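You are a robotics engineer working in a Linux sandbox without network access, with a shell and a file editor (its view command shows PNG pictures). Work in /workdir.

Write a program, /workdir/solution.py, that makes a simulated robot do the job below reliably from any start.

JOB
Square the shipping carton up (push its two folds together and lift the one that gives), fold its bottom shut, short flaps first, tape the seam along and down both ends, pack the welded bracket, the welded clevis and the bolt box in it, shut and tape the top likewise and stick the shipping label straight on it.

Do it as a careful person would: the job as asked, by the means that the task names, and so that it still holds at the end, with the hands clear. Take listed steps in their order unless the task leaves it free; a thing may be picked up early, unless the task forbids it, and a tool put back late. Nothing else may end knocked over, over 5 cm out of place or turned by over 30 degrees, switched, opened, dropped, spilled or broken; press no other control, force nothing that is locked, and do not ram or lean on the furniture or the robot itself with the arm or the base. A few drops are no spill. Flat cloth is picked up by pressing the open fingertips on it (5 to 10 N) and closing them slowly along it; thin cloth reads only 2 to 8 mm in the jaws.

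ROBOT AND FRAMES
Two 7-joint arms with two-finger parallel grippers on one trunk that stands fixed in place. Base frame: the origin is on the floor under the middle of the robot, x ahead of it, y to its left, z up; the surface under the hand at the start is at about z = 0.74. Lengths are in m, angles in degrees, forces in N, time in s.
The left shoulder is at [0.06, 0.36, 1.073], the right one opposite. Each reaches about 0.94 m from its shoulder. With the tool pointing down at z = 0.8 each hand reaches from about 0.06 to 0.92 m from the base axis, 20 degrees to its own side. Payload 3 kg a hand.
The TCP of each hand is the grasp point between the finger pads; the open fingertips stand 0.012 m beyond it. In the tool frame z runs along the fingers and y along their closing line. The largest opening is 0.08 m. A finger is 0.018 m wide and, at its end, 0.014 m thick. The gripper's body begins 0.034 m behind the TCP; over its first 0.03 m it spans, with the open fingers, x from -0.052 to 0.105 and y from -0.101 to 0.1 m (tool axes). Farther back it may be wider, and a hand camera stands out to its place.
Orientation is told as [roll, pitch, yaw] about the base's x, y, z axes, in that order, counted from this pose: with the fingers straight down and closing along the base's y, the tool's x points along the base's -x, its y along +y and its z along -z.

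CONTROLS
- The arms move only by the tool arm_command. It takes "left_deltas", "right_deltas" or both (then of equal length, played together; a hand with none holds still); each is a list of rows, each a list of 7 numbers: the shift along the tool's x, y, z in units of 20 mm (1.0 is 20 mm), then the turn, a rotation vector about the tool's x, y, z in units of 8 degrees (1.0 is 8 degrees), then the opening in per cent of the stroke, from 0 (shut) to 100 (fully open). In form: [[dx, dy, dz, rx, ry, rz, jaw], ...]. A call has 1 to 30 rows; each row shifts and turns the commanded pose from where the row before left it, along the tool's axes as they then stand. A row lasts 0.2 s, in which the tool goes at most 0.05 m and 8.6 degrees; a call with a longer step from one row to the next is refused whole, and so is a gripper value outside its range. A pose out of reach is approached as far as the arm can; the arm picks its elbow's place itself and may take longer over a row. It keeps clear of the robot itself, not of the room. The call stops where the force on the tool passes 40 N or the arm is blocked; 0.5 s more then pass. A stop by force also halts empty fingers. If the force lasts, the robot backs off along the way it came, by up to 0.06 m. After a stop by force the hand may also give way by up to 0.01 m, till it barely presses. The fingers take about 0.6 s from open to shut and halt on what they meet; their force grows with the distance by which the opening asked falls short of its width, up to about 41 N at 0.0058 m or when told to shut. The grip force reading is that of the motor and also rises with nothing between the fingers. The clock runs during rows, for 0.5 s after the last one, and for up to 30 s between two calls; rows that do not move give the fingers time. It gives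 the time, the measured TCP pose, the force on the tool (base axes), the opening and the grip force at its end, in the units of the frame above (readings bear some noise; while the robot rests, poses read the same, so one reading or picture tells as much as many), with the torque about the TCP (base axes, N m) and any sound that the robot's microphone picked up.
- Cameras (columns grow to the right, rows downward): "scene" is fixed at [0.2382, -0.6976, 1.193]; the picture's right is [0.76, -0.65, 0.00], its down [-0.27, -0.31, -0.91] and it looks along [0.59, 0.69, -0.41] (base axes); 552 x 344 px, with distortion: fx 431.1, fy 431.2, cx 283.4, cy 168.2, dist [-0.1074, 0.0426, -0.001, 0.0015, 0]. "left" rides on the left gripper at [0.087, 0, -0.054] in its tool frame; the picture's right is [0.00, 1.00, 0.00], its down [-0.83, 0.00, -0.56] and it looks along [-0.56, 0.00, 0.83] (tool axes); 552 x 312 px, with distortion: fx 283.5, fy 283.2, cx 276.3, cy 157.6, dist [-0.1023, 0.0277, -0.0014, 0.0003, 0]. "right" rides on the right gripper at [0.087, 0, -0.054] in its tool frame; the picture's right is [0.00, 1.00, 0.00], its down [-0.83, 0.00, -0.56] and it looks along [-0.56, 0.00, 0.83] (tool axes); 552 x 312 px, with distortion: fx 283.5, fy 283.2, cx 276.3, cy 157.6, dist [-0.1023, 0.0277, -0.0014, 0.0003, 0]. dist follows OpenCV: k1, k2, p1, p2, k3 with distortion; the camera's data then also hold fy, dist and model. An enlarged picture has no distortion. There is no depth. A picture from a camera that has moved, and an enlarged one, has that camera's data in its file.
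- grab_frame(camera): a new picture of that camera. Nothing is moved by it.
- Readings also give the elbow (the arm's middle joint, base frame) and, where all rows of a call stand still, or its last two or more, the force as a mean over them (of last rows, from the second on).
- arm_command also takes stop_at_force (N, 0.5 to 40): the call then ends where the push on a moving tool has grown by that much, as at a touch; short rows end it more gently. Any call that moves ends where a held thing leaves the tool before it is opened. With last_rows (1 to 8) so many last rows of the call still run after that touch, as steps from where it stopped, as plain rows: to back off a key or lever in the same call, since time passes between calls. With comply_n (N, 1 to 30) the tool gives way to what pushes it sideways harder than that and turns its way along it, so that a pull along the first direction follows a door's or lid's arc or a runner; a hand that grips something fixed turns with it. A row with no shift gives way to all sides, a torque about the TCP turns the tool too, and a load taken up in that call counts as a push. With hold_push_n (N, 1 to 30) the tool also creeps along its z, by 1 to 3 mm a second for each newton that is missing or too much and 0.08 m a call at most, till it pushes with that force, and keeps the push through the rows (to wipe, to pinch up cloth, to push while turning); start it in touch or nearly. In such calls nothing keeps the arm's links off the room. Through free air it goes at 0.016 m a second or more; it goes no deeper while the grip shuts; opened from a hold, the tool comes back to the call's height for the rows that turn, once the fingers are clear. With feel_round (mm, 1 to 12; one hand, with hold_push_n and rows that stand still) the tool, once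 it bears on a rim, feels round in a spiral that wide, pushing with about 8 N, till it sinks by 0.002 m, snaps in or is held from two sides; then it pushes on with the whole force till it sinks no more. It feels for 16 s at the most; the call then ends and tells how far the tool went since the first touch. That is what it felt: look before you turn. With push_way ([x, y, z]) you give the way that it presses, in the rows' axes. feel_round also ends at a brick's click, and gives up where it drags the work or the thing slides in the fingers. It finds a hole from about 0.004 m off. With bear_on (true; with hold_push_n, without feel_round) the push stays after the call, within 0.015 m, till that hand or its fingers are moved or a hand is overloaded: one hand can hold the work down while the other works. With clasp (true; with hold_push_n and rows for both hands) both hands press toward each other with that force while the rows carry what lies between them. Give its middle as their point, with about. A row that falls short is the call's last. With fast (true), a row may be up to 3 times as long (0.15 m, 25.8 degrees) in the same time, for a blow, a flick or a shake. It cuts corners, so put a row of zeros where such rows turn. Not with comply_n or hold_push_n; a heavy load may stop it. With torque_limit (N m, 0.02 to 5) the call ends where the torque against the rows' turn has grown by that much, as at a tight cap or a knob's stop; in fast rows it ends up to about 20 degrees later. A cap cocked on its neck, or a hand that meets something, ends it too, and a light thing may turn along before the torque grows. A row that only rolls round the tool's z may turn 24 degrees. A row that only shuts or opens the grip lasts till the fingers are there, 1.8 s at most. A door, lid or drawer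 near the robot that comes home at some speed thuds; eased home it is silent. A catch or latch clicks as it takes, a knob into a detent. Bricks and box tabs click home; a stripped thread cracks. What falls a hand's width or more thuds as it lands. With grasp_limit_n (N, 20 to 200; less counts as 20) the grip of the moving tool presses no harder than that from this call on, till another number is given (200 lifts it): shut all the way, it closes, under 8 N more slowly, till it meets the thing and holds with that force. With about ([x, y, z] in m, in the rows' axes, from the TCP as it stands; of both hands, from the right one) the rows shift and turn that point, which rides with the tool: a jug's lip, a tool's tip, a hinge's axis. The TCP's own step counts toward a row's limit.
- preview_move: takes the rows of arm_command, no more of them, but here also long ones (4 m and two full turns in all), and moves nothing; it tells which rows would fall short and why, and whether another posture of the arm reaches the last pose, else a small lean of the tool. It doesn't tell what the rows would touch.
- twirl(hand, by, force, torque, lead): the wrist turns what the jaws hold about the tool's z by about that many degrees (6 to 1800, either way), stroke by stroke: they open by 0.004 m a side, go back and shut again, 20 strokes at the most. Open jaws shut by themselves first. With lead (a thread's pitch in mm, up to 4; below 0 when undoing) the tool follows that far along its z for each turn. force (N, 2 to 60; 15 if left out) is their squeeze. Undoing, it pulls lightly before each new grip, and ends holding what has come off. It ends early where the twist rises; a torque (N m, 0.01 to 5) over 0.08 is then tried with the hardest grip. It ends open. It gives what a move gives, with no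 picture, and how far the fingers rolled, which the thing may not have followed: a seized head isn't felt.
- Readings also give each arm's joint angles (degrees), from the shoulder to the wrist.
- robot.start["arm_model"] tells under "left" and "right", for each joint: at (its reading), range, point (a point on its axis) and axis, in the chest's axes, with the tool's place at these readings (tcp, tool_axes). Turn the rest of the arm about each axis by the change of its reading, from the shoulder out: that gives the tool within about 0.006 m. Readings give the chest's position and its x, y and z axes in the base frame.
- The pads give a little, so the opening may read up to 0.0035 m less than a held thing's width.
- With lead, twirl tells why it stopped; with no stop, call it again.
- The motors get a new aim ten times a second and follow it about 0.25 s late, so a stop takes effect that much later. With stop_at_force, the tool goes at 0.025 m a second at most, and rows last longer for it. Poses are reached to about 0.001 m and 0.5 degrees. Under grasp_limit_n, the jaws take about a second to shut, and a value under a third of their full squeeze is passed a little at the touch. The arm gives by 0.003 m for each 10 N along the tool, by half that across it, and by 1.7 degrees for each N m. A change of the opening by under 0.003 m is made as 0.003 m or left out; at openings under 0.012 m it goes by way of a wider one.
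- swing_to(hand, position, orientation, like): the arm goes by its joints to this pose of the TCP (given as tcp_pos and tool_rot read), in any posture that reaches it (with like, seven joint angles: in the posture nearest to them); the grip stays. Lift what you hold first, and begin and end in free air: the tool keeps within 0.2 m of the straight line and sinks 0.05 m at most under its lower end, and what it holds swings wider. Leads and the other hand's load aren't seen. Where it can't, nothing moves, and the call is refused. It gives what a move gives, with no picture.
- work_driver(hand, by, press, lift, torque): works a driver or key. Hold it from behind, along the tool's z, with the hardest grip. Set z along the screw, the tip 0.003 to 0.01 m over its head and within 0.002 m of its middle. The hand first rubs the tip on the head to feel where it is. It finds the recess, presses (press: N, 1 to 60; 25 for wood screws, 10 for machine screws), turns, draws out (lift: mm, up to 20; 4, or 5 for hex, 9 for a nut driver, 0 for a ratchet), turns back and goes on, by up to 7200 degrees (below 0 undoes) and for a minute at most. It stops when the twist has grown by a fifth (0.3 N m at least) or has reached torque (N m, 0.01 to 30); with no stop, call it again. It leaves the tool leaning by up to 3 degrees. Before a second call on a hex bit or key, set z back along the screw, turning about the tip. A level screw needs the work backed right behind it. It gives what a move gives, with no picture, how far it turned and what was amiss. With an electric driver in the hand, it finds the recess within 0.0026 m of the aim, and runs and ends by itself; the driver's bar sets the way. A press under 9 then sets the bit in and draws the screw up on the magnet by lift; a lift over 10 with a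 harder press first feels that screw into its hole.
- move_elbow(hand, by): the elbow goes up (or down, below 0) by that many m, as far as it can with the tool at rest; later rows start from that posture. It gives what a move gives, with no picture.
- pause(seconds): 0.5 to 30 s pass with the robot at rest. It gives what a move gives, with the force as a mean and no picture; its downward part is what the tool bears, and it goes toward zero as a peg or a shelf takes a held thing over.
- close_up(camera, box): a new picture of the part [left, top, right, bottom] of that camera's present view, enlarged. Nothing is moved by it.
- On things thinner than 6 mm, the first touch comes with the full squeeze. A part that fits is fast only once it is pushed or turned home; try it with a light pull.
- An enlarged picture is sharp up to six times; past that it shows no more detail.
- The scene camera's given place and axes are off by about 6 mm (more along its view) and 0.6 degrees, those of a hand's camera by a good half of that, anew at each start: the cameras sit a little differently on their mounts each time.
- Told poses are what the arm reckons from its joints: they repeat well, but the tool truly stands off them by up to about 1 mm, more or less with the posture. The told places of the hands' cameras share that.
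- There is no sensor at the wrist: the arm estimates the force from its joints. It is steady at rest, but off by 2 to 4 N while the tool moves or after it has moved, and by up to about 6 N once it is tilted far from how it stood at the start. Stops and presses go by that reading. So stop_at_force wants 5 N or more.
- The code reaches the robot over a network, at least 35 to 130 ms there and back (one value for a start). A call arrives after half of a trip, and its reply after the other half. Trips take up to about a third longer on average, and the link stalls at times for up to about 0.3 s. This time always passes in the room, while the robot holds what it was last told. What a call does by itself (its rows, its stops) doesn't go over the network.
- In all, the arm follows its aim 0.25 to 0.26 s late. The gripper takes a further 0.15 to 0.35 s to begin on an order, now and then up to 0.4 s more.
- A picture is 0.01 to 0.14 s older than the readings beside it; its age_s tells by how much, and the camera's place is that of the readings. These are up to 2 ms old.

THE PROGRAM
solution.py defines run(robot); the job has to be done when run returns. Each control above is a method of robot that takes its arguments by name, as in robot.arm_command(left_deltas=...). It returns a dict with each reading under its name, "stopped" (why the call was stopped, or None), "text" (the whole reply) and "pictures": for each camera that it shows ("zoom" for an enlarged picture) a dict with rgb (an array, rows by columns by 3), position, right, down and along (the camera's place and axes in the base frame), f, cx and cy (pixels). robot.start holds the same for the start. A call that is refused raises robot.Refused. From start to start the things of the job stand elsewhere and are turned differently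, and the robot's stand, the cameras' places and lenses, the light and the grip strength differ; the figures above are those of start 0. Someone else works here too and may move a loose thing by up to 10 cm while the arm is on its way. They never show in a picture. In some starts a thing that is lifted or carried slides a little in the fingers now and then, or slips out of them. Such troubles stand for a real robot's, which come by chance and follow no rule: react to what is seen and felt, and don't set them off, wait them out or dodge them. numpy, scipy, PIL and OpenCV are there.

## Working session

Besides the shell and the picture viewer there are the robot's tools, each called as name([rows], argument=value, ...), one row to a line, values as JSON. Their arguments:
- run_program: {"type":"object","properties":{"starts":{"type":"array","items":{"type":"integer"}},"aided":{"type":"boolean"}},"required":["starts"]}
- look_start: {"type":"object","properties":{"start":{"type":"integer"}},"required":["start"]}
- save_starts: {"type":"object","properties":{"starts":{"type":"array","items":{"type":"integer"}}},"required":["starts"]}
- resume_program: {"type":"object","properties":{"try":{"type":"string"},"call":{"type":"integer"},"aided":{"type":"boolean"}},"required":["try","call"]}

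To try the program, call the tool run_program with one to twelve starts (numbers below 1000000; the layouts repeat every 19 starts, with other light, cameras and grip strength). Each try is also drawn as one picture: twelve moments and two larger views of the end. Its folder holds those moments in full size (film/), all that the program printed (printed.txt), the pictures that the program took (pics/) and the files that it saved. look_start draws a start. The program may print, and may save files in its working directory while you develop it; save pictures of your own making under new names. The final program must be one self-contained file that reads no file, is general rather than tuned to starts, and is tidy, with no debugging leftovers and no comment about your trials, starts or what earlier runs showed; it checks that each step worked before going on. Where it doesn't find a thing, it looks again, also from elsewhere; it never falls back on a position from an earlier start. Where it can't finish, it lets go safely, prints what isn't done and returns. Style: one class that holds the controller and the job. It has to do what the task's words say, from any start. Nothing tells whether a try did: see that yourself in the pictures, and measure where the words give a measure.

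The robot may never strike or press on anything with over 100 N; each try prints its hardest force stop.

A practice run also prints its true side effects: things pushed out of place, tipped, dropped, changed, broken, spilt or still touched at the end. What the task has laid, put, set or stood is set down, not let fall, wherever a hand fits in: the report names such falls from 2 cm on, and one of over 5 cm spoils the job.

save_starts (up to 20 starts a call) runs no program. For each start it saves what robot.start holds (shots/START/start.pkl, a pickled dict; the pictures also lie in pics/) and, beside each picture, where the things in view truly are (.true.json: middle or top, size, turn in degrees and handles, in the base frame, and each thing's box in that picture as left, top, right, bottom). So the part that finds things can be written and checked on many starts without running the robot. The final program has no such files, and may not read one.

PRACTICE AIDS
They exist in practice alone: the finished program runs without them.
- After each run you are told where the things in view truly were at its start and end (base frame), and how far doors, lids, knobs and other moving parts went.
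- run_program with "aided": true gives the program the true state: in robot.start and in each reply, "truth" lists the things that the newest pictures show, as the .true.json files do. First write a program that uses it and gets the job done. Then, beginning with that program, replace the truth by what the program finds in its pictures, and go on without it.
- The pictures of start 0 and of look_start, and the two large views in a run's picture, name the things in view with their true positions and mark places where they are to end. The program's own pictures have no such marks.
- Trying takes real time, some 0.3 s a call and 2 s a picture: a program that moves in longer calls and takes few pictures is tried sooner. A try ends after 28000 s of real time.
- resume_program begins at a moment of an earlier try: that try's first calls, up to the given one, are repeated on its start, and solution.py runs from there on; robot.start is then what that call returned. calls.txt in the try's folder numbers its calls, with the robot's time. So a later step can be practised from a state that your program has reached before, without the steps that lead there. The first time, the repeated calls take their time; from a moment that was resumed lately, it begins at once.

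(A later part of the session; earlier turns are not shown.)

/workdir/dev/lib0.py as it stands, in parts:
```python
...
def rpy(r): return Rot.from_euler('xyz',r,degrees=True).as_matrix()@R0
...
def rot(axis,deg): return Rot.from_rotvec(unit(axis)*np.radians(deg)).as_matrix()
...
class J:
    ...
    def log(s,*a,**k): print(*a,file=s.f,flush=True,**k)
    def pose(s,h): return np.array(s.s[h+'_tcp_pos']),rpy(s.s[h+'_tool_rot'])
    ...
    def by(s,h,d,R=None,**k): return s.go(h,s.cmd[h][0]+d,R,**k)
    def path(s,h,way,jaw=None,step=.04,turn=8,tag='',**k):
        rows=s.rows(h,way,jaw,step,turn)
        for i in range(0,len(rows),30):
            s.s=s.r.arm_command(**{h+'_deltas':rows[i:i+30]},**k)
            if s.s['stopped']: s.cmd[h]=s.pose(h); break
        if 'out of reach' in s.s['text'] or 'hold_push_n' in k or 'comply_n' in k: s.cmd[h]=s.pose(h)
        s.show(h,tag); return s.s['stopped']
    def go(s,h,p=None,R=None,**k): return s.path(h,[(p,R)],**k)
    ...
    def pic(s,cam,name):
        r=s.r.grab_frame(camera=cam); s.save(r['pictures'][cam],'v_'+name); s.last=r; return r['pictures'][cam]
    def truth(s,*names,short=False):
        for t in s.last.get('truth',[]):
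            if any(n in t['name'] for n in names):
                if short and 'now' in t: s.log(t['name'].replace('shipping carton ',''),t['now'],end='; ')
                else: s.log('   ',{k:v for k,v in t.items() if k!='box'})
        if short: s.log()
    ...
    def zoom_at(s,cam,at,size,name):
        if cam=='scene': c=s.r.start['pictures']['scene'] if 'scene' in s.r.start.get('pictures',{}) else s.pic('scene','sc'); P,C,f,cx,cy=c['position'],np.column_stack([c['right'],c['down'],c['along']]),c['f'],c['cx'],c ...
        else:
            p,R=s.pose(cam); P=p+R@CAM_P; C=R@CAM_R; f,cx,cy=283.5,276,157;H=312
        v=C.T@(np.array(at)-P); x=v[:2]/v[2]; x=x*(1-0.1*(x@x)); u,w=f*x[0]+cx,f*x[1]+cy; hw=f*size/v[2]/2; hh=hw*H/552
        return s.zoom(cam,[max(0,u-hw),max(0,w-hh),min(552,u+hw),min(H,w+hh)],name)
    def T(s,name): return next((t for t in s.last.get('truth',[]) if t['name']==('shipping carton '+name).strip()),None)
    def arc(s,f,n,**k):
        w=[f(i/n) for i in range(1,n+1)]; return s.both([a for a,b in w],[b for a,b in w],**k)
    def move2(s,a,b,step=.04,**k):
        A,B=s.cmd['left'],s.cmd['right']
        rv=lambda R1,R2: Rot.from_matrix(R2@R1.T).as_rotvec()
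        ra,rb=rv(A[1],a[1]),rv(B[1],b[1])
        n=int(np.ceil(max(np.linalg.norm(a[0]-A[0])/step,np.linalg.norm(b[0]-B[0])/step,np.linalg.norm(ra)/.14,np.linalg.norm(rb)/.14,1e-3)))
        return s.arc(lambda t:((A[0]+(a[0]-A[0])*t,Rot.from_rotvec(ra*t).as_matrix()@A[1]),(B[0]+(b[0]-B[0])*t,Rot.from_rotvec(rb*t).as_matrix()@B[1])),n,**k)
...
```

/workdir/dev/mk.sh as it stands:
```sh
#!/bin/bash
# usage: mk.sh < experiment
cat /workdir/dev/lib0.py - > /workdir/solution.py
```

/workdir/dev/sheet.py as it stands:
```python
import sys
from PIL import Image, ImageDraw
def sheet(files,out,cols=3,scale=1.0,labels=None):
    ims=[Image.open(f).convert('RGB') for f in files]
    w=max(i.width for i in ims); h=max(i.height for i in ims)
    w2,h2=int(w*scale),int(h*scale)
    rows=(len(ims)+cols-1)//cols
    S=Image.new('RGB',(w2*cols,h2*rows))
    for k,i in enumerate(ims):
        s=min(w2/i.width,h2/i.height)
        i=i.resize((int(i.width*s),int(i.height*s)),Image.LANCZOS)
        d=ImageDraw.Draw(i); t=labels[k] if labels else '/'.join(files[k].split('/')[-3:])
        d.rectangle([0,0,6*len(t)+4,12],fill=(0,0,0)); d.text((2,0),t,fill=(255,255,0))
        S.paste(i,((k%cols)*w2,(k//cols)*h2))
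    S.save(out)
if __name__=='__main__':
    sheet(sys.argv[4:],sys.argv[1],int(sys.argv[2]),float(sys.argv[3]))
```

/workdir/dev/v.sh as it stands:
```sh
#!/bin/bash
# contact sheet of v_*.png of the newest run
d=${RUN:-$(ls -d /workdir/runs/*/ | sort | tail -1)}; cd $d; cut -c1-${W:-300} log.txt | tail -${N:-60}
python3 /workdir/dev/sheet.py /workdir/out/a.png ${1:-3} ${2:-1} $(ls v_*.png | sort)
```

run_program(starts=[0], aided=true)

```text
start 0: the program ran to its end; ended at 46 s after 41 calls; force stops 2, the hardest at 49 N; side effects: none; picture: runs/017_start0/film.png
truly, at the start (base frame, m): shipping carton middle [0.73, -0.075, 0.742], turned -90.0 degrees; welded bracket middle [0.712, 0.127, 0.759], turned -101.0 degrees; shipping carton inside top [0.685, -0.075, 0.818], turned -90.0 degrees; welded clevis middle [0.706, 0.284, 0.759], turned 32.0 degrees; bolt box middle [0.587, 0.106, 0.756], turned 147.0 degrees; shipping label middle [0.82, 0.14, 0.815], turned -90.0 degrees; shipping carton back bottom flap middle [0.641, -0.225, 0.751], turned to 0.0 degrees (shut 90.0, open 0.0); shipping carton right bottom flap middle [0.645, -0.26, 0.744], turned to -0.0 degrees (shut 90.0, open 0.0); shipping carton back wall middle [0.73, -0.225, 0.751], turned to 178.0 degrees (shut 90.0, open 0.0); shipping carton right wall middle [0.73, -0.26, 0.744], turned to 2.0 degrees (shut 90.0, open 0.0); shipping carton front bottom flap middle [0.641, -0.075, 0.742], turned to 0.0 degrees (shut 90.0, open 0.0); shipping carton left bottom flap middle [0.645, -0.04, 0.748], turned to 0.0 degrees (shut 90.0, open 0.0); shipping carton back top flap middle [0.819, -0.225, 0.751], turned to 0.0 degrees (shut 90.0, open 0.0); shipping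 carton right top flap middle [0.815, -0.26, 0.744], turned to -0.0 degrees (shut 90.0, open 0.0); label feeder middle [0.846, 0.14, 0.777], turned -90.0 degrees; shipping carton left wall middle [0.73, -0.04, 0.748], turned to 2.0 degrees (shut 90.0, open 0.0)
truly, at the end (base frame, m): shipping carton middle [0.654, -0.098, 0.742], turned -89.0 degrees; welded bracket middle [0.712, 0.127, 0.759], turned -101.0 degrees; shipping carton inside top [0.61, -0.098, 0.818], turned -89.0 degrees; welded clevis middle [0.706, 0.284, 0.759], turned 32.0 degrees; bolt box middle [0.587, 0.106, 0.756], turned 147.0 degrees; shipping label middle [0.82, 0.14, 0.815], turned -90.0 degrees; shipping carton back wall middle [0.656, -0.248, 0.751], turned to 178.0 degrees (shut 90.0, open 0.0); shipping carton right wall middle [0.656, -0.283, 0.744], turned to 2.0 degrees (shut 90.0, open 0.0); shipping carton back bottom flap middle [0.567, -0.249, 0.751], turned to 0.4 degrees (shut 90.0, open 0.0); shipping carton back top flap middle [0.745, -0.247, 0.751], turned to 0.4 degrees (shut 90.0, open 0.0); shipping carton right bottom flap middle [0.571, -0.284, 0.744], turned to -0.0 degrees (shut 90.0, open 0.0); shipping carton right top flap middle [0.741, -0.282, 0.744], turned to -0.0 degrees (shut 90.0, open 0.0); shipping carton front bottom flap middle [0.566, -0.099, 0.742], turned to 0.0 degrees (shut 90.0, open 0.0); shipping carton front top flap middle [0.743, -0.097, 0.742], turned to 0.0 degrees (shut 90.0, open 0.0); shipping carton left wall middle [0.654, -0.063, 0.748], turned to 2.0 degrees (shut 90.0, open 0.0); red tape gun middle [0.744, -0.456, 0.769], turned 10.0 degrees
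truly, parts that move: shipping carton back bottom flap turns from 90 (shut) to 0 (open) degrees: 0 at the start, 0 to 0.5 on the way, 0.4 at the end; shipping carton right bottom flap turns from 90 (shut) to 0 (open) degrees: -0 at the start, -0 to -0 on the way, -0 at the end; shipping carton back wall turns from 90 (shut) to 0 (open) degrees: 178 at the start, 178 to 178 on the way, 178 at the end; shipping carton right wall turns from 90 (shut) to 0 (open) degrees: 2 at the start, 2 to 2 on the way, 2 at the end; shipping carton front bottom flap turns from 90 (shut) to 0 (open) degrees: 0 at the start, -0.1 to 0.1 on the way, 0 at the end; shipping carton left bottom flap turns from 90 (shut) to 0 (open) degrees: 0 at the start, 0 to 0.1 on the way, 0.1 at the end; shipping carton back top flap turns from 90 (shut) to 0 (open) degrees: 0 at the start, 0 to 0.4 on the way, 0.4 at the end; shipping carton right top flap turns from 90 (shut) to 0 (open) degrees: -0 at the start, -0 to -0 on the way, -0 at the end
```

```bash
cd /workdir; W=130 dev/v.sh 4 0.6
```

```text
[0.653, -0.074, 0.742]
2 sq 6.8 FL [17.2, 1.1] FR [-13.4, 0.8] gap 387.0 z 752.5 None 
4 sq 10.9 FL [25.0, 2.3] FR [-23.2, 0.2] gap 387.0 z 757.6 None 
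6 sq 12.6 FL [27.7, 2.8] FR [-26.6, 1.7] gap 386.3 z 763.4 None left wall 2.0; right wall 2.0; 
[0.655, -0.076, 0.745] 2
8 sq 11.8 FL [27.3, 2.8] FR [-23.7, 1.5] gap 386.4 z 768.1 None 
11 sq 8.6 FL [21.5, 0.6] FR [-17.6, 0.6] gap 386.1 z 776.3 None 
15 sq 5.4 FL [17.1, 0.1] FR [-12.3, 0.0] gap 385.2 z 787.0 None 
20 sq 2.4 FL [13.3, -0.6] FR [-11.1, 2.1] gap 383.9 z 799.1 None left wall 2.0; right wall 2.0; 
[0.654, -0.077, 0.756] 7
26 sq -0.5 FL [12.1, -0.7] FR [-8.3, 0.3] gap 381.7 z 813.3 None 
32 sq -2.8 FL [12.4, -1.1] FR [-9.5, 0.5] gap 379.5 z 827.5 None 
38 sq -6.0 FL [12.7, -0.6] FR [-9.0, 1.4] gap 376.3 z 840.5 None 
44 sq -9.2 FL [13.8, -0.2] FR [-9.7, 2.7] gap 373.2 z 852.3 None 
50 sq -12.8 FL [14.3, 0.7] FR [-10.9, 1.6] gap 369.6 z 863.8 None left wall 2.0; right wall 2.0; 
[0.654, -0.08, 0.775] 18
56 sq -12.8 FL [14.9, 1.0] FR [-15.6, 4.9] gap 365.9 z 873.2 None 
62 sq -12.8 FL [15.9, 1.3] FR [-19.3, 6.4] gap 362.8 z 881.0 None 
68 sq -12.8 FL [19.7, 1.3] FR [-24.3, 8.9] gap 359.8 z 887.7 None left wall 2.0; right wall 2.0; 
[0.655, -0.073, 0.783] 22
74 sq -12.8 FL [25.3, 2.8] FR [-30.1, 12.0] gap 357.5 z 893.1 None 
80 sq -12.8 FL [4.8, -0.5] FR [-4.1, 1.4] gap 358.6 z 896.4 stopped in row 3 (right hand): the force on the tool passed its limit 
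86 sq -12.8 FL [1.2, 0.2] FR [-0.9, -0.2] gap 354.6 z 897.2 stopped in row 3 (right hand): the force on the tool passed its limit 
[0.657, -0.079, 0.742] 0
92 sq -12.8 FL [1.1, 0.2] FR [0.1, 1.2] gap 303.3 z 890.0 None 
98 sq -12.8 FL [1.7, 0.4] FR [-0.3, 0.3] gap 293.5 z 888.1 None 
104 sq -12.8 FL [1.8, 0.0] FR [-0.3, 0.1] gap 285.1 z 885.1 None left wall 2.0; right wall 2.0; 
[0.654, -0.098, 0.742] 0
 t=43.5 r p=653.0 -263.5 914.7 e=0.0 -0.3 0.7 r=0 0 90 er=0.0 0.0 0.0 F=0.1 0.1 -0.1 T=0.07 0.13 -0.08 w=47.7 g=0.1 q=-10 22 20 11
 t=44.6 l p=653.5 51.8 803.3 e=0.5 2.4 0.3 r=0 -0 -90 er=-0.2 -0.0 0.3 F=-2.4 2.4 -0.7 T=-0.25 -0.15 -0.10 w=48.0 g=0.0 q=17 43 11
 t=46.0 l p=653.6 101.5 952.4 e=0.6 2.1 -0.6 r=-0 -0 -90 er=-0.2 0.1 0.2 F=-0.7 2.2 -0.4 T=-0.24 -0.17 -0.13 w=48.0 g=0.1 q=11 25 
back wall 178.0; right wall 2.0; left wall 2.0; 
{'name': 'shipping carton', 'centre': [0.654, -0.098, 0.742], 'size': [0.22, 0.101, 0.004], 'yaw': -89.0, 'tilt': 0, 'foot_top_z':
```

View /workdir/out/a.png

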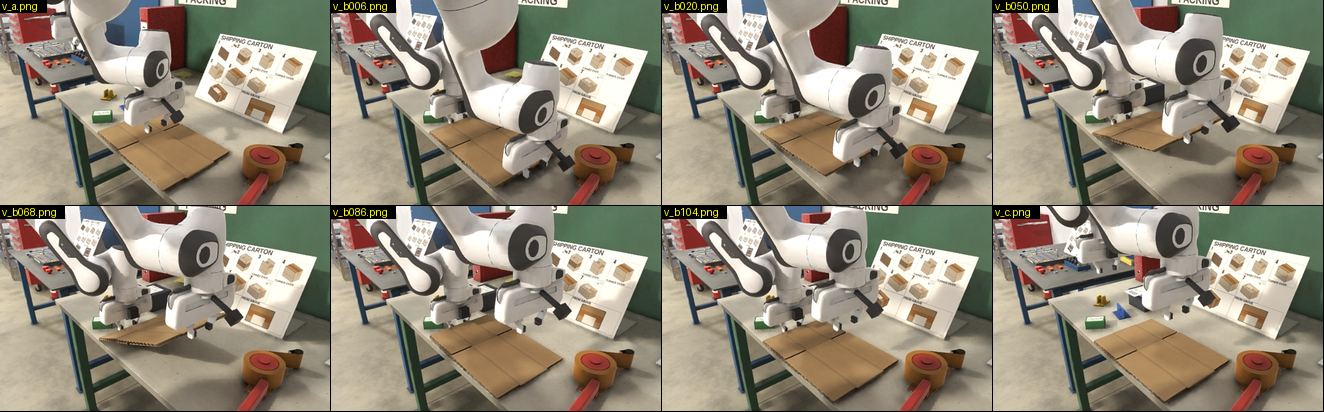

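```bash
cd /workdir; ls runs/010_start0 | head -30 | tr '\n' ' '; grep -v "^ *{" runs/010_start0/log.txt | sed -E 's/ e=/ e=/; s/ r=.* er=[^F]*/ /; s/ T=.*//' | cut -c1-110 | head -48
```

```text
calls.txt film film.png log.txt pics printed.txt solution.py v_a.json v_a.png v_b.json v_b.png v_c.json v_c.png v_d.json v_d.png v_e.json v_e.png v_f.json v_f.png v_g.json v_g.png v_h.json v_h.png v_i.json v_i.png  t=3.0 l p=729.2 46.2 849.8 e=-0.8 -0.8 -0.2 F=0.8 1.0 -0.8
 t=4.6 l p=729.8 47.4 753.7 e=-0.2 0.4 0.7 F=-1.5 1.1 0.0
 t=7.7 r p=729.8 -352.0 871.1 e=-0.2 0.0 1.1 F=-0.8 -0.4 -1.2
 t=9.5 r p=729.3 -352.3 753.2 e=-0.7 -0.3 0.2 F=-1.3 0.6 0.9
a t=12.5 l p=730.2 42.7 753.3 e=0.2 3.7 0.3 F=-0.1 9.7 0.5
a t=12.5 r p=730.0 -337.1 799.8 e=0.0 -4.6 0.7 F=1.2 -10.0 0.7
left wall 18.8; right wall 18.8; 
b t=16.0 l p=729.3 43.3 755.2 e=-0.7 2.3 0.0 F=-4.1 7.6 -0.2
b t=16.0 r p=729.7 -254.7 890.1 e=-0.3 -5.4 2.9 F=-0.6 -9.4 2.9
left wall 71.2; right wall 71.1; 
c t=17.9 l p=730.3 45.3 757.3 e=0.3 3.3 0.5 F=-2.8 8.7 0.0
c t=17.9 r p=731.3 -227.0 899.0 e=1.3 -4.5 9.3 F=-2.4 -10.8 14.8
left wall 89.5; right wall 89.5; 
d t=20.1 l p=729.8 42.4 755.4 e=-0.2 0.4 0.2 F=-1.4 2.2 -0.9
d t=20.1 r p=729.7 -261.1 882.2 e=-0.3 -0.4 0.7 F=-1.6 -0.6 0.3
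left wall 67.4; right wall 67.4; 
e t=23.3 l p=729.7 41.9 769.7 e=-0.3 -0.1 -0.1 F=-2.8 4.8 -0.9
e t=23.3 r p=730.7 -207.7 883.8 e=0.7 -5.3 1.4 F=-2.6 -10.9 0.2
right wall 112.1; left wall 112.1; 
f t=26.1 l p=729.4 42.4 755.3 e=-0.6 0.4 0.1 F=-0.7 1.0 1.0
f t=26.1 r p=729.6 -255.5 885.8 e=-0.4 -0.7 1.1 F=-0.5 -0.4 0.2
left wall 74.9; right wall 74.9; 
g t=30.0 l p=730.2 42.7 780.5 e=0.2 0.7 1.0 F=-2.5 3.1 -0.6
g t=30.0 r p=730.0 -200.6 865.5 e=0.0 -0.1 1.4 F=-0.5 -2.4 0.7
right wall 114.2; left wall 114.2; 
h t=33.4 l p=730.0 41.6 755.5 e=0.0 -0.4 0.3 F=-1.4 2.4 0.2
h t=33.4 r p=729.0 -250.9 887.4 e=-1.0 -0.6 0.2 F=-0.4 1.7 0.1
right wall 83.8; left wall 83.8; 
right wall 83.5; 
```

```bash
cd /workdir; echo 0 > out/counter; cat >> dev/lib0.py <<'E'
def counter():
    import fcntl
    with open('/workdir/out/counter','r+') as f:
        fcntl.flock(f,fcntl.LOCK_EX); n=int(f.read()); f.seek(0); f.write(str(n+1)); return n
E
dev/mk.sh <<'E'
def run(robot):
    try: lift=[.004,.009,.018][counter()%3]
    except Exception as e: print(e); lift=.009
    j=J(robot); RL=rpy([0,0,-90]); RR=rpy([0,0,90]); x=0.654
    j.show=lambda *a:None
    j.go('left',[0.6,0.25,1.0],RL,jaw=60)
    j.go('right',[0.73,-0.15,0.80],RR,jaw=100)
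    j.go('right',[0.73,-0.15,0.768]); j.go('right',[0.73,-0.15,0.761]); j.by('right',[-.085,0,0],step=.01); j.by('right',[0,0,0.05],jaw=60)
    j.pic('scene','a'); j.pic('right','a2'); c=j.T('')['centre']; x=c[0]; j.log('lift',lift,c)
    yl=c[1]+0.117; yr=c[1]-0.2695
    j.move2((np.array([x,yl+.006,.8]),RL),(np.array([x,yr-.006,.8]),RR)); j.move2((np.array([x,yl+.006,.753]),RL),(np.array([x,yr-.006,.753]),RR),step=.02)
    at=lambda sq,h:((np.array([x,yl-sq,.753]),RL),(np.array([x,yr+sq,.753+h]),RR))
    j.move2(*at(.005,0),step=.004); j.move2(*at(.005,lift),step=.004)
    for sq in np.arange(.008,.0195,.0016):
        st=j.move2(*at(sq,lift),step=.001); F=(j.s['left_force'][1]-j.s['right_force'][1])/2
        j.pic('left','l'); a=j.T('left wall') or j.T('right wall') or j.T('back wall')
        j.log('F %.1f gap %.1f z %.1f %.1f'%(F,(j.pose('left')[0][1]-j.pose('right')[0][1])*1e3,j.pose('left')[0][2]*1e3,j.pose('right')[0][2]*1e3),a and a['now'],st)
        if st or (a and 3<a['now']<177): break
E
```

```text
(no output)
```

run_program(starts=[0,19,38], aided=true)

```text
start 0: the program ran to its end; ended at 29 s after 26 calls; force stops 1, the hardest at 41 N; side effects: none; picture: runs/018_start0/film.png
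truly, at the start (base frame, m): shipping carton middle [0.73, -0.075, 0.742], turned -90.0 degrees; welded bracket middle [0.712, 0.127, 0.759], turned -101.0 degrees; shipping carton inside top [0.685, -0.075, 0.818], turned -90.0 degrees; welded clevis middle [0.706, 0.284, 0.759], turned 32.0 degrees; bolt box middle [0.587, 0.106, 0.756], turned 147.0 degrees; shipping label middle [0.82, 0.14, 0.815], turned -90.0 degrees; shipping carton back bottom flap middle [0.641, -0.225, 0.751], turned to 0.0 degrees (shut 90.0, open 0.0); shipping carton right bottom flap middle [0.645, -0.26, 0.744], turned to -0.0 degrees (shut 90.0, open 0.0); shipping carton back wall middle [0.73, -0.225, 0.751], turned to 178.0 degrees (shut 90.0, open 0.0); shipping carton right wall middle [0.73, -0.26, 0.744], turned to 2.0 degrees (shut 90.0, open 0.0); shipping carton front bottom flap middle [0.641, -0.075, 0.742], turned to 0.0 degrees (shut 90.0, open 0.0); shipping carton left bottom flap middle [0.645, -0.04, 0.748], turned to 0.0 degrees (shut 90.0, open 0.0); shipping carton back top flap middle [0.819, -0.225, 0.751], turned to 0.0 degrees (shut 90.0, open 0.0); shipping carton right top flap middle [0.815, -0.26, 0.744], turned to -0.0 degrees (shut 90.0, open 0.0); label feeder middle [0.846, 0.14, 0.777], turned -90.0 degrees; shipping carton left wall middle [0.73, -0.04, 0.748], turned to 2.0 degrees (shut 90.0, open 0.0)
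truly, at the end (base frame, m): shipping carton middle [0.667, -0.078, 0.742], turned -92.0 degrees; welded bracket middle [0.712, 0.127, 0.759], turned -101.0 degrees; shipping carton inside top [0.622, -0.076, 0.818], turned -92.0 degrees; welded clevis middle [0.706, 0.284, 0.759], turned 32.0 degrees; bolt box middle [0.587, 0.106, 0.756], turned 147.0 degrees; shipping carton left wall middle [0.668, -0.043, 0.748], turned to 2.0 degrees (shut 90.0, open 0.0); shipping carton right wall middle [0.66, -0.263, 0.744], turned to 2.0 degrees (shut 90.0, open 0.0); shipping carton right top flap middle [0.745, -0.266, 0.744], turned to -0.1 degrees (shut 90.0, open 0.0); shipping carton left bottom flap middle [0.583, -0.04, 0.748], turned to 0.0 degrees (shut 90.0, open 0.0); shipping carton back wall middle [0.661, -0.228, 0.751], turned to 178.0 degrees (shut 90.0, open 0.0); shipping carton left top flap middle [0.753, -0.046, 0.748], turned to 0.0 degrees (shut 90.0, open 0.0); shipping carton right bottom flap middle [0.575, -0.26, 0.744], turned to -0.1 degrees (shut 90.0, open 0.0); shipping carton back top flap middle [0.75, -0.231, 0.751], turned to 0.0 degrees (shut 90.0, open 0.0); red tape gun middle [0.744, -0.456, 0.769], turned 10.0 degrees; shipping carton front bottom flap middle [0.578, -0.075, 0.742], turned to 0.1 degrees (shut 90.0, open 0.0); shipping carton front top flap middle [0.755, -0.081, 0.742], turned to 0.1 degrees (shut 90.0, open 0.0)
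truly, parts that move: shipping carton back bottom flap turns from 90 (shut) to 0 (open) degrees: 0 at the start, 0 to 0.4 on the way, 0.4 at the end; shipping carton right bottom flap turns from 90 (shut) to 0 (open) degrees: -0 at the start, -0.1 to -0 on the way, -0.1 at the end; shipping carton back wall turns from 90 (shut) to 0 (open) degrees: 178 at the start, 178 to 178 on the way, 178 at the end; shipping carton right wall turns from 90 (shut) to 0 (open) degrees: 2 at the start, 2 to 2 on the way, 2 at the end; shipping carton front bottom flap turns from 90 (shut) to 0 (open) degrees: 0 at the start, 0 to 0.1 on the way, 0.1 at the end; shipping carton left bottom flap turns from 90 (shut) to 0 (open) degrees: 0 at the start, 0 to 0 on the way, 0 at the end; shipping carton back top flap turns from 90 (shut) to 0 (open) degrees: 0 at the start, 0 to 0 on the way, 0 at the end; shipping carton right top flap turns from 90 (shut) to 0 (open) degrees: -0 at the start, -0.1 to -0 on the way, -0.1 at the end

start 19: the program ran to its end; ended at 21 s after 18 calls; force stops 0; side effects: dp carton is still touched; dp carton right is still touched; dp carton back is still touched; dp carton left is still touched; picture: runs/018_start19/film.png
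truly, at the start (base frame, m): shipping carton middle [0.73, -0.075, 0.742], turned -90.0 degrees; welded bracket middle [0.712, 0.127, 0.759], turned -101.0 degrees; shipping carton inside top [0.685, -0.075, 0.818], turned -90.0 degrees; welded clevis middle [0.706, 0.284, 0.759], turned 32.0 degrees; bolt box middle [0.587, 0.106, 0.756], turned 147.0 degrees; shipping label middle [0.82, 0.14, 0.815], turned -90.0 degrees; shipping carton back bottom flap middle [0.641, -0.225, 0.751], turned to 0.0 degrees (shut 90.0, open 0.0); shipping carton right bottom flap middle [0.645, -0.26, 0.744], turned to -0.0 degrees (shut 90.0, open 0.0); shipping carton front bottom flap middle [0.641, -0.075, 0.742], turned to 0.0 degrees (shut 90.0, open 0.0); shipping carton left bottom flap middle [0.645, -0.04, 0.748], turned to 0.0 degrees (shut 90.0, open 0.0); shipping carton back wall middle [0.73, -0.225, 0.751], turned to 178.0 degrees (shut 90.0, open 0.0); shipping carton right wall middle [0.73, -0.26, 0.744], turned to 2.0 degrees (shut 90.0, open 0.0); shipping carton left wall middle [0.73, -0.04, 0.748], turned to 2.0 degrees (shut 90.0, open 0.0); shipping carton back top flap middle [0.819, -0.225, 0.751], turned to 0.0 degrees (shut 90.0, open 0.0); shipping carton right top flap middle [0.815, -0.26, 0.744], turned to -0.0 degrees (shut 90.0, open 0.0); shipping carton front top flap middle [0.819, -0.075, 0.742], turned to 0.0 degrees (shut 90.0, open 0.0)
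truly, at the end (base frame, m): shipping carton middle [0.664, -0.08, 0.742], turned -93.0 degrees; welded bracket middle [0.712, 0.127, 0.759], turned -101.0 degrees; shipping carton inside top [0.619, -0.077, 0.818], turned -93.0 degrees; bolt box middle [0.587, 0.106, 0.756], turned 147.0 degrees; shipping carton left wall middle [0.666, -0.045, 0.75], turned to 3.7 degrees (shut 90.0, open 0.0); shipping carton right wall middle [0.654, -0.265, 0.747], turned to 3.7 degrees (shut 90.0, open 0.0); shipping carton right top flap middle [0.739, -0.269, 0.747], turned to -0.0 degrees (shut 90.0, open 0.0); shipping carton left bottom flap middle [0.581, -0.04, 0.75], turned to 0.0 degrees (shut 90.0, open 0.0); shipping carton back wall middle [0.656, -0.229, 0.755], turned to 176.3 degrees (shut 90.0, open 0.0); shipping carton left top flap middle [0.75, -0.049, 0.75], turned to 0.0 degrees (shut 90.0, open 0.0); shipping carton right bottom flap middle [0.569, -0.26, 0.747], turned to 0.0 degrees (shut 90.0, open 0.0); shipping carton back top flap middle [0.745, -0.234, 0.755], turned to 0.0 degrees (shut 90.0, open 0.0); red tape gun middle [0.744, -0.456, 0.769], turned 10.0 degrees; shipping carton front bottom flap middle [0.575, -0.075, 0.742], turned to 0.1 degrees (shut 90.0, open 0.0); shipping carton front top flap middle [0.753, -0.084, 0.742], turned to 0.1 degrees (shut 90.0, open 0.0); shipping carton back bottom flap middle [0.567, -0.225, 0.755], turned to 0.4 degrees (shut 90.0, open 0.0)
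truly, parts that move: shipping carton back bottom flap turns from 90 (shut) to 0 (open) degrees: 0 at the start, 0 to 0.4 on the way, 0.4 at the end; shipping carton right bottom flap turns from 90 (shut) to 0 (open) degrees: -0 at the start, -0 to -0 on the way, 0 at the end; shipping carton front bottom flap turns from 90 (shut) to 0 (open) degrees: 0 at the start, 0 to 0.1 on the way, 0.1 at the end; shipping carton left bottom flap turns from 90 (shut) to 0 (open) degrees: 0 at the start, 0 to 0 on the way, 0 at the end; shipping carton back wall turns from 90 (shut) to 0 (open) degrees: 178 at the start, 176.3 to 178 on the way, 176.3 at the end; shipping carton right wall turns from 90 (shut) to 0 (open) degrees: 2 at the start, 2 to 3.7 on the way, 3.7 at the end; shipping carton left wall turns from 90 (shut) to 0 (open) degrees: 2 at the start, 2 to 3.7 on the way, 3.7 at the end; shipping carton back top flap turns from 90 (shut) to 0 (open) degrees: 0 at the start, 0 to 0 on the way, 0 at the end

start 38: the program ran to its end; ended at 26 s after 26 calls; force stops 0; side effects: dp carton is still touched; dp carton right is still touched; dp carton back is still touched; dp carton left is still touched; picture: runs/018_start38/film.png
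truly, at the start (base frame, m): shipping carton middle [0.73, -0.075, 0.742], turned -90.0 degrees; welded bracket middle [0.712, 0.127, 0.759], turned -101.0 degrees; shipping carton inside top [0.685, -0.075, 0.818], turned -90.0 degrees; welded clevis middle [0.706, 0.284, 0.759], turned 32.0 degrees; bolt box middle [0.587, 0.106, 0.756], turned 147.0 degrees; shipping label middle [0.82, 0.14, 0.815], turned -90.0 degrees; shipping carton back bottom flap middle [0.641, -0.225, 0.751], turned to 0.0 degrees (shut 90.0, open 0.0); shipping carton front bottom flap middle [0.641, -0.075, 0.742], turned to 0.0 degrees (shut 90.0, open 0.0); shipping carton back wall middle [0.73, -0.225, 0.751], turned to 178.0 degrees (shut 90.0, open 0.0); shipping carton left bottom flap middle [0.645, -0.04, 0.748], turned to 0.0 degrees (shut 90.0, open 0.0); shipping carton left wall middle [0.73, -0.04, 0.748], turned to 2.0 degrees (shut 90.0, open 0.0); shipping carton back top flap middle [0.819, -0.225, 0.751], turned to 0.0 degrees (shut 90.0, open 0.0); label feeder middle [0.846, 0.14, 0.777], turned -90.0 degrees; shipping carton front top flap middle [0.819, -0.075, 0.742], turned to 0.0 degrees (shut 90.0, open 0.0); shipping carton left top flap middle [0.815, -0.04, 0.748], turned to 0.0 degrees (shut 90.0, open 0.0); red tape gun middle [0.744, -0.456, 0.769], turned 10.0 degrees
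truly, at the end (base frame, m): shipping carton middle [0.656, -0.077, 0.742], turned -91.0 degrees; welded bracket middle [0.712, 0.127, 0.759], turned -101.0 degrees; shipping carton inside top [0.612, -0.077, 0.818], turned -91.0 degrees; welded clevis middle [0.706, 0.284, 0.759], turned 32.0 degrees; bolt box middle [0.587, 0.106, 0.756], turned 147.0 degrees; shipping label middle [0.82, 0.14, 0.815], turned -90.0 degrees; shipping carton left wall middle [0.656, -0.042, 0.753], turned to 5.9 degrees (shut 90.0, open 0.0); shipping carton right wall middle [0.655, -0.262, 0.75], turned to 5.9 degrees (shut 90.0, open 0.0); shipping carton left bottom flap middle [0.572, -0.041, 0.753], turned to 0.0 degrees (shut 90.0, open 0.0); shipping carton back wall middle [0.655, -0.226, 0.761], turned to 174.1 degrees (shut 90.0, open 0.0); shipping carton right top flap middle [0.739, -0.263, 0.749], turned to 0.0 degrees (shut 90.0, open 0.0); shipping carton left top flap middle [0.741, -0.042, 0.753], turned to 0.0 degrees (shut 90.0, open 0.0); shipping carton right bottom flap middle [0.57, -0.261, 0.749], turned to -0.0 degrees (shut 90.0, open 0.0); shipping carton back top flap middle [0.744, -0.227, 0.761], turned to 0.0 degrees (shut 90.0, open 0.0); shipping carton front bottom flap middle [0.567, -0.076, 0.742], turned to 0.1 degrees (shut 90.0, open 0.0); shipping carton front top flap middle [0.745, -0.078, 0.742], turned to 0.1 degrees (shut 90.0, open 0.0)
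truly, parts that move: shipping carton back bottom flap turns from 90 (shut) to 0 (open) degrees: 0 at the start, 0 to 0 on the way, 0 at the end; shipping carton front bottom flap turns from 90 (shut) to 0 (open) degrees: 0 at the start, 0 to 0.1 on the way, 0.1 at the end; shipping carton back wall turns from 90 (shut) to 0 (open) degrees: 178 at the start, 174.1 to 178 on the way, 174.1 at the end; shipping carton left bottom flap turns from 90 (shut) to 0 (open) degrees: 0 at the start, 0 to 0 on the way, 0 at the end; shipping carton left wall turns from 90 (shut) to 0 (open) degrees: 2 at the start, 2 to 5.9 on the way, 5.9 at the end; shipping carton back top flap turns from 90 (shut) to 0 (open) degrees: 0 at the start, 0 to 0 on the way, 0 at the end; shipping carton front top flap turns from 90 (shut) to 0 (open) degrees: 0 at the start, 0 to 0.1 on the way, 0.1 at the end; shipping carton left top flap turns from 90 (shut) to 0 (open) degrees: 0 at the start, 0 to 0 on the way, 0 at the end
```

```bash
cd /workdir; for d in $(ls -d runs/*/ | tail -3); do cat $d/log.txt $d/printed.txt; done; python3 dev/sheet.py out/a.png 3 0.8 $(for d in $(ls -d runs/*/ | tail -3); do echo $d/v_l.png; done)
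```

```text
lift 0.018 [0.665, -0.075, 0.742]
F 16.9 gap 388.3 z 751.9 771.2 2.0 None
F 20.0 gap 388.1 z 751.9 771.3 2.0 None
F 23.3 gap 387.5 z 752.0 771.2 2.0 None
F 25.7 gap 387.3 z 752.0 771.6 2.0 None
F 28.9 gap 387.4 z 752.0 772.4 2.0 None
F 31.4 gap 387.1 z 752.0 771.8 2.0 None
F 0.5 gap 385.8 z 752.1 772.6 2.0 stopped in row 2 (left hand): the force on the tool passed its limit at 41 N (the readings are from after the stop); the commanded pose is now the measured one
lift 0.004 [0.663, -0.077, 0.742]
F 19.2 gap 390.1 z 752.7 757.4 2.0 None
F 22.5 gap 390.0 z 752.8 757.3 2.0 None
F 24.9 gap 389.7 z 752.8 757.4 3.7 None
lift 0.009 [0.654, -0.075, 0.742]
F 15.7 gap 387.1 z 752.6 762.6 2.0 None
F 20.4 gap 387.0 z 752.6 762.6 2.0 None
F 22.6 gap 387.1 z 752.6 762.1 2.0 None
F 26.7 gap 386.8 z 752.6 763.0 2.0 None
F 29.5 gap 386.8 z 752.6 762.9 2.0 None
F 32.6 gap 386.7 z 752.6 762.3 2.0 None
F 34.3 gap 386.2 z 752.6 763.0 5.9 None
```

```bash
cd /workdir
dev/mk.sh <<'E'
def run(robot):
    j=J(robot); RL=rpy([0,0,-90]); RR=rpy([0,0,90]); x=0.654
    show=j.show; j.show=lambda *a:None
    j.go('left',[0.6,0.25,1.0],RL,jaw=60)
    j.go('right',[0.73,-0.15,0.80],RR,jaw=100)
    j.go('right',[0.73,-0.15,0.768]); j.go('right',[0.73,-0.15,0.758]); show('right'); j.by('right',[-.08,0,0],step=.01); show('right'); j.by('right',[0,0,0.05],jaw=60)
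    j.pic('scene','a'); c=j.T('')['centre']; x=c[0]; j.log(c,j.T('')['yaw'])
    yl=c[1]+0.117; yr=c[1]-0.2695
    j.move2((np.array([x,yl+.006,.8]),RL),(np.array([x,yr-.006,.8]),RR)); j.move2((np.array([x,yl+.006,.753]),RL),(np.array([x,yr-.006,.753]),RR),step=.02)
    def at(th,sq):
        t=np.radians(th); d=0.15*(1-np.cos(t)); box=max(0,.043-.055/np.tan(t)); r=np.interp(th,[50,100],[.15,.14])
        return (np.array([x,yl-sq-0.7*d+box,.753]),RL),(np.array([x,yr+sq+0.3*d,0.753+r*(np.sin(t)-np.sin(np.radians(2)))]),RR)
    sq=0; th0=2
    j.move2(*at(2,0))
    for th,ft in[(2,15),(2,24),(2.3,28),(3.5,28),(5,28),(7,22),(10,16),(15,12),(20,9),(26,8),(32,7),(38,6),(44,6),(50,6),(56,5),(62,5),(68,5),(74,5),(80,5),(86,5),(92,5),(98,5),(104,5)]:
        F=(j.s['left_force'][1]-j.s['right_force'][1])/2
        s1=sq+np.clip((ft-F)/2000,-.006,.008)*(th<55)-(.000125*(th-th0) if th<55 else 0)
        j.arc(lambda t:at(th0+(th-th0)*t,sq+(s1-sq)*t),4); sq,th0=s1,th
        L,R=j.pose('left')[0],j.pose('right')[0]
        j.log(th,'sq %.1f'%(sq*1e3),'FL',j.s['left_force'][1:],'FR',j.s['right_force'][1:],'gap %.1f z %.1f'%((L[1]-R[1])*1e3,R[2]*1e3),j.s['stopped'] or '',end=' ')
        if j.s['stopped']: return
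        if th in(20,50,68,86,104): j.pic('scene','b%03d'%th); j.truth('left wall',short=True)
        else: j.log()
    j.show=show
    j.by('right',[0,0,.03],step=.005); j.by('left',[0,.03,.05]); j.by('left',[0,.05,.15])
    j.pic('scene','c'); j.truth('wall',short=True); j.log(j.T(''))
    j.by('right',[0,0,-.06],stop_at_force=5,tag='touch')
    p0=j.pose('right')[0]; th0=np.arcsin(min(1,(p0[2]-.012-.748)/.15)); j.log('th0',np.degrees(th0))
    f=lambda t:(p0+[0,.15*(np.cos(th0)-np.cos(t)),.15*(np.sin(t)-np.sin(th0))-.002],None)
    for a,b in((np.degrees(th0),90),(90,138),(138,100)):
        j.path('right',[f(t) for t in np.radians(np.linspace(a,b,int(abs(b-a)/2.5)))],hold_push_n=5,tag=str(b))
        j.pic('scene','d%d'%a); j.truth('wall',short=True); j.log(j.T(''))
    j.by('right',[0,0,.04],step=.005)
    j.pic('scene','e'); j.truth('wall',short=True); j.log(j.T(''))
E
```

```text
(no output)
```

run_program(starts=[0], aided=true)

```text
start 0: the program ran to its end; ended at 44 s after 32 calls; force stops 1, the hardest at 40 N; side effects: dp carton right is still touched; dp carton left is still touched; picture: runs/019_start0/film.png
truly, at the start (base frame, m): shipping carton middle [0.73, -0.075, 0.742], turned -90.0 degrees; welded bracket middle [0.712, 0.127, 0.759], turned -101.0 degrees; shipping carton inside top [0.685, -0.075, 0.818], turned -90.0 degrees; welded clevis middle [0.706, 0.284, 0.759], turned 32.0 degrees; bolt box middle [0.587, 0.106, 0.756], turned 147.0 degrees; shipping label middle [0.82, 0.14, 0.815], turned -90.0 degrees; shipping carton back bottom flap middle [0.641, -0.225, 0.751], turned to 0.0 degrees (shut 90.0, open 0.0); shipping carton right bottom flap middle [0.645, -0.26, 0.744], turned to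 -0.0 degrees (shut 90.0, open 0.0); shipping carton back wall middle [0.73, -0.225, 0.751], turned to 178.0 degrees (shut 90.0, open 0.0); shipping carton right wall middle [0.73, -0.26, 0.744], turned to 2.0 degrees (shut 90.0, open 0.0); shipping carton front bottom flap middle [0.641, -0.075, 0.742], turned to 0.0 degrees (shut 90.0, open 0.0); shipping carton left bottom flap middle [0.645, -0.04, 0.748], turned to 0.0 degrees (shut 90.0, open 0.0); shipping carton back top flap middle [0.819, -0.225, 0.751], turned to 0.0 degrees (shut 90.0, open 0.0); shipping carton right top flap middle [0.815, -0.26, 0.744], turned to -0.0 degrees (shut 90.0, open 0.0); label feeder middle [0.846, 0.14, 0.777], turned -90.0 degrees; shipping carton left wall middle [0.73, -0.04, 0.748], turned to 2.0 degrees (shut 90.0, open 0.0)
truly, at the end (base frame, m): shipping carton middle [0.656, -0.09, 0.784], turned -90.0 degrees; welded bracket middle [0.712, 0.127, 0.759], turned -101.0 degrees; shipping carton inside top [0.612, -0.061, 0.855], turned -90.0 degrees; welded clevis middle [0.706, 0.284, 0.759], turned 32.0 degrees; bolt box middle [0.587, 0.106, 0.756], turned 147.0 degrees; shipping label middle [0.82, 0.14, 0.815], turned -90.0 degrees; shipping carton left wall middle [0.656, -0.056, 0.776], turned to 2.1 degrees (shut 90.0, open 0.0); shipping carton right wall middle [0.656, -0.26, 0.858], turned to 2.1 degrees (shut 90.0, open 0.0); shipping carton left top flap middle [0.741, -0.056, 0.776], turned to 0.0 degrees (shut 90.0, open 0.0); shipping carton left bottom flap middle [0.571, -0.055, 0.776], turned to 0.0 degrees (shut 90.0, open 0.0); shipping carton right top flap middle [0.741, -0.26, 0.858], turned to 0.0 degrees (shut 90.0, open 0.0); shipping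 carton back wall middle [0.656, -0.225, 0.85], turned to 177.9 degrees (shut 90.0, open 0.0); shipping carton right bottom flap middle [0.571, -0.26, 0.858], turned to -0.0 degrees (shut 90.0, open 0.0); shipping carton front top flap middle [0.745, -0.091, 0.784], turned to 0.1 degrees (shut 90.0, open 0.0); shipping carton front bottom flap middle [0.567, -0.09, 0.784], turned to 0.1 degrees (shut 90.0, open 0.0); shipping carton back top flap middle [0.745, -0.225, 0.85], turned to 0.0 degrees (shut 90.0, open 0.0)
truly, parts that move: shipping carton back bottom flap turns from 90 (shut) to 0 (open) degrees: 0 at the start, 0 to 0 on the way, 0 at the end; shipping carton right bottom flap turns from 90 (shut) to 0 (open) degrees: -0 at the start, -0 to -0 on the way, -0 at the end; shipping carton back wall turns from 90 (shut) to 0 (open) degrees: 178 at the start, 177.9 to 178 on the way, 177.9 at the end; shipping carton right wall turns from 90 (shut) to 0 (open) degrees: 2 at the start, 2 to 2.1 on the way, 2.1 at the end; shipping carton front bottom flap turns from 90 (shut) to 0 (open) degrees: 0 at the start, 0 to 0.1 on the way, 0.1 at the end; shipping carton left bottom flap turns from 90 (shut) to 0 (open) degrees: 0 at the start, 0 to 0 on the way, 0 at the end; shipping carton back top flap turns from 90 (shut) to 0 (open) degrees: 0 at the start, 0 to 0 on the way, 0 at the end; shipping carton right top flap turns from 90 (shut) to 0 (open) degrees: -0 at the start, -0 to -0 on the way, 0 at the end
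```

```bash
cd /workdir; W=110 dev/v.sh 4 0.6
```

```text
 t=7.7 r p=730.9 -150.0 764.3 e=0.9 0.0 6.3 r=0 0 90 er=0.0 0.0 0.0 F=-2.3 -1.3 11.3 T=0.12 0.21 0.12 w=80.0 g
 t=9.9 r p=653.0 -150.3 764.4 e=3.0 -0.3 6.4 r=0 0 90 er=0.0 0.0 -0.1 F=3.5 -0.9 11.8 T=0.21 0.33 0.05 w=79.4 
[0.654, -0.075, 0.742] -90.0
2 sq 6.7 FL [14.8, 0.8] FR [-14.0, 0.8] gap 387.0 z 752.6  
2 sq 11.5 FL [23.4, 2.4] FR [-22.7, 1.8] gap 386.8 z 752.7  
2.3 sq 13.9 FL [28.8, 3.9] FR [-26.7, 0.3] gap 386.7 z 754.1  
3.5 sq 13.9 FL [29.0, 4.9] FR [-26.4, -0.8] gap 386.8 z 757.5  
5 sq 13.9 FL [28.3, 3.4] FR [-28.2, 0.5] gap 386.5 z 761.4  
7 sq 10.5 FL [22.6, 2.3] FR [-19.9, 0.6] gap 386.4 z 766.6  
10 sq 7.5 FL [18.2, 1.2] FR [-15.2, 0.0] gap 386.0 z 774.0  
15 sq 4.5 FL [13.8, 0.3] FR [-11.5, 0.3] gap 385.4 z 786.6  
20 sq 2.1 FL [10.7, 0.4] FR [-7.5, -0.8] gap 383.7 z 799.7  left wall 2.0; 
26 sq 0.8 FL [11.0, 0.2] FR [-9.6, 2.3] gap 381.6 z 814.2  
32 sq -1.6 FL [13.2, 1.3] FR [-9.4, 2.5] gap 379.0 z 828.1  
38 sq -5.0 FL [13.1, 1.3] FR [-9.0, 1.6] gap 376.1 z 841.2  
44 sq -8.3 FL [13.3, 1.6] FR [-8.6, 0.8] gap 373.1 z 853.4  
50 sq -11.5 FL [14.8, 1.3] FR [-9.8, 2.2] gap 369.6 z 864.6  left wall 2.1; 
56 sq -11.5 FL [18.4, 3.2] FR [-14.6, 3.5] gap 365.9 z 873.6  
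62 sq -11.5 FL [19.3, 3.0] FR [-15.0, 5.6] gap 362.5 z 881.6  
68 sq -11.5 FL [24.5, 3.5] FR [-19.6, 6.5] gap 360.1 z 887.4  left wall 2.1; 
74 sq -11.5 FL [32.5, 6.1] FR [-25.9, 10.0] gap 357.7 z 893.3  
80 sq -11.5 FL [4.1, 0.1] FR [-3.8, 1.0] gap 358.8 z 895.8 stopped in row 4 (left hand): the force on the tool
```

View /workdir/out/a.png

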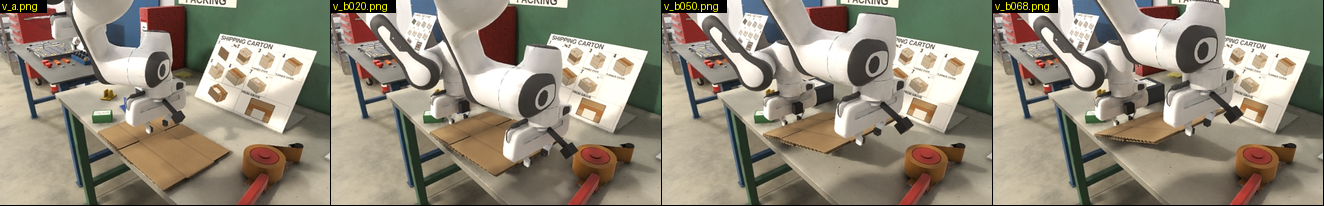

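```bash
cd /workdir; cat runs/019_start0/calls.txt | sed -n 7,12p; dev/mk.sh <<'E'
def run(robot):
    j=J(robot); tau=6; RL=rot([1,0,0],-tau)@rpy([0,0,-90]); RR=rot([1,0,0],tau)@rpy([0,0,90]); x=0.654
    show=j.show; j.show=lambda *a:None
    yl=-.075+0.117+.001; yr=-.075-0.2695-.001; zl=.7435+.011; zr=.7487+.011
    j.move2((np.array([x,yl+.006,.8]),RL),(np.array([x,yr-.006,.8]),RR)); j.move2((np.array([x,yl+.006,zl]),RL),(np.array([x,yr-.006,zr]),RR),step=.02)
    def at(th,sq):
        t=np.radians(th); d=0.15*(1-np.cos(t)); box=max(0,.038-.055/np.tan(t))
        return (np.array([x,yl-sq-0.7*d+box,zl]),RL),(np.array([x,yr+sq+0.3*d,zr+.15*(np.sin(t)-np.sin(np.radians(2)))]),RR)
    sq=0; th0=2
    j.move2(*at(2,0))
    for th,ft in[(2,8),(3,8),(3,12),(3,16),(3,20),(3,24),(3,28),(5,24),(7,18),(10,14),(15,10),(20,8)]:
        F=(j.s['left_force'][1]-j.s['right_force'][1])/2
        s1=sq+np.clip((ft-F)/2000,-.006,.008)
        j.arc(lambda t:at(th0+(th-th0)*t,sq+(s1-sq)*t),4); sq,th0=s1,th
        L,R=j.pose('left')[0],j.pose('right')[0]
        j.log(th,'sq %.1f'%(sq*1e3),'FL',j.s['left_force'][1:],'FR',j.s['right_force'][1:],'gap %.1f z %.1f %.1f'%((L[1]-R[1])*1e3,L[2]*1e3,R[2]*1e3),j.s['stopped'] or '',end=' ')
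        if j.s['stopped']: return
        j.pic('left','l'); j.truth('left wall',short=True)
        if ft==12:
            j.zoom_at('left',L+[0,-.008,-.01],.09,'zl'); j.zoom_at('right',R+[0,.008,-.01],.09,'zr')
    j.zoom_at('left',L+[0,-.008,-.01],.09,'zl2'); j.zoom_at('right',R+[0,.008,-.01],.09,'zr2')
E
```

```text
7 11.4 s grab_frame
8 14.5 s arm_command
9 16.5 s arm_command
10 17.3 s arm_command
11 18.6 s arm_command
12 20.0 s arm_command
```

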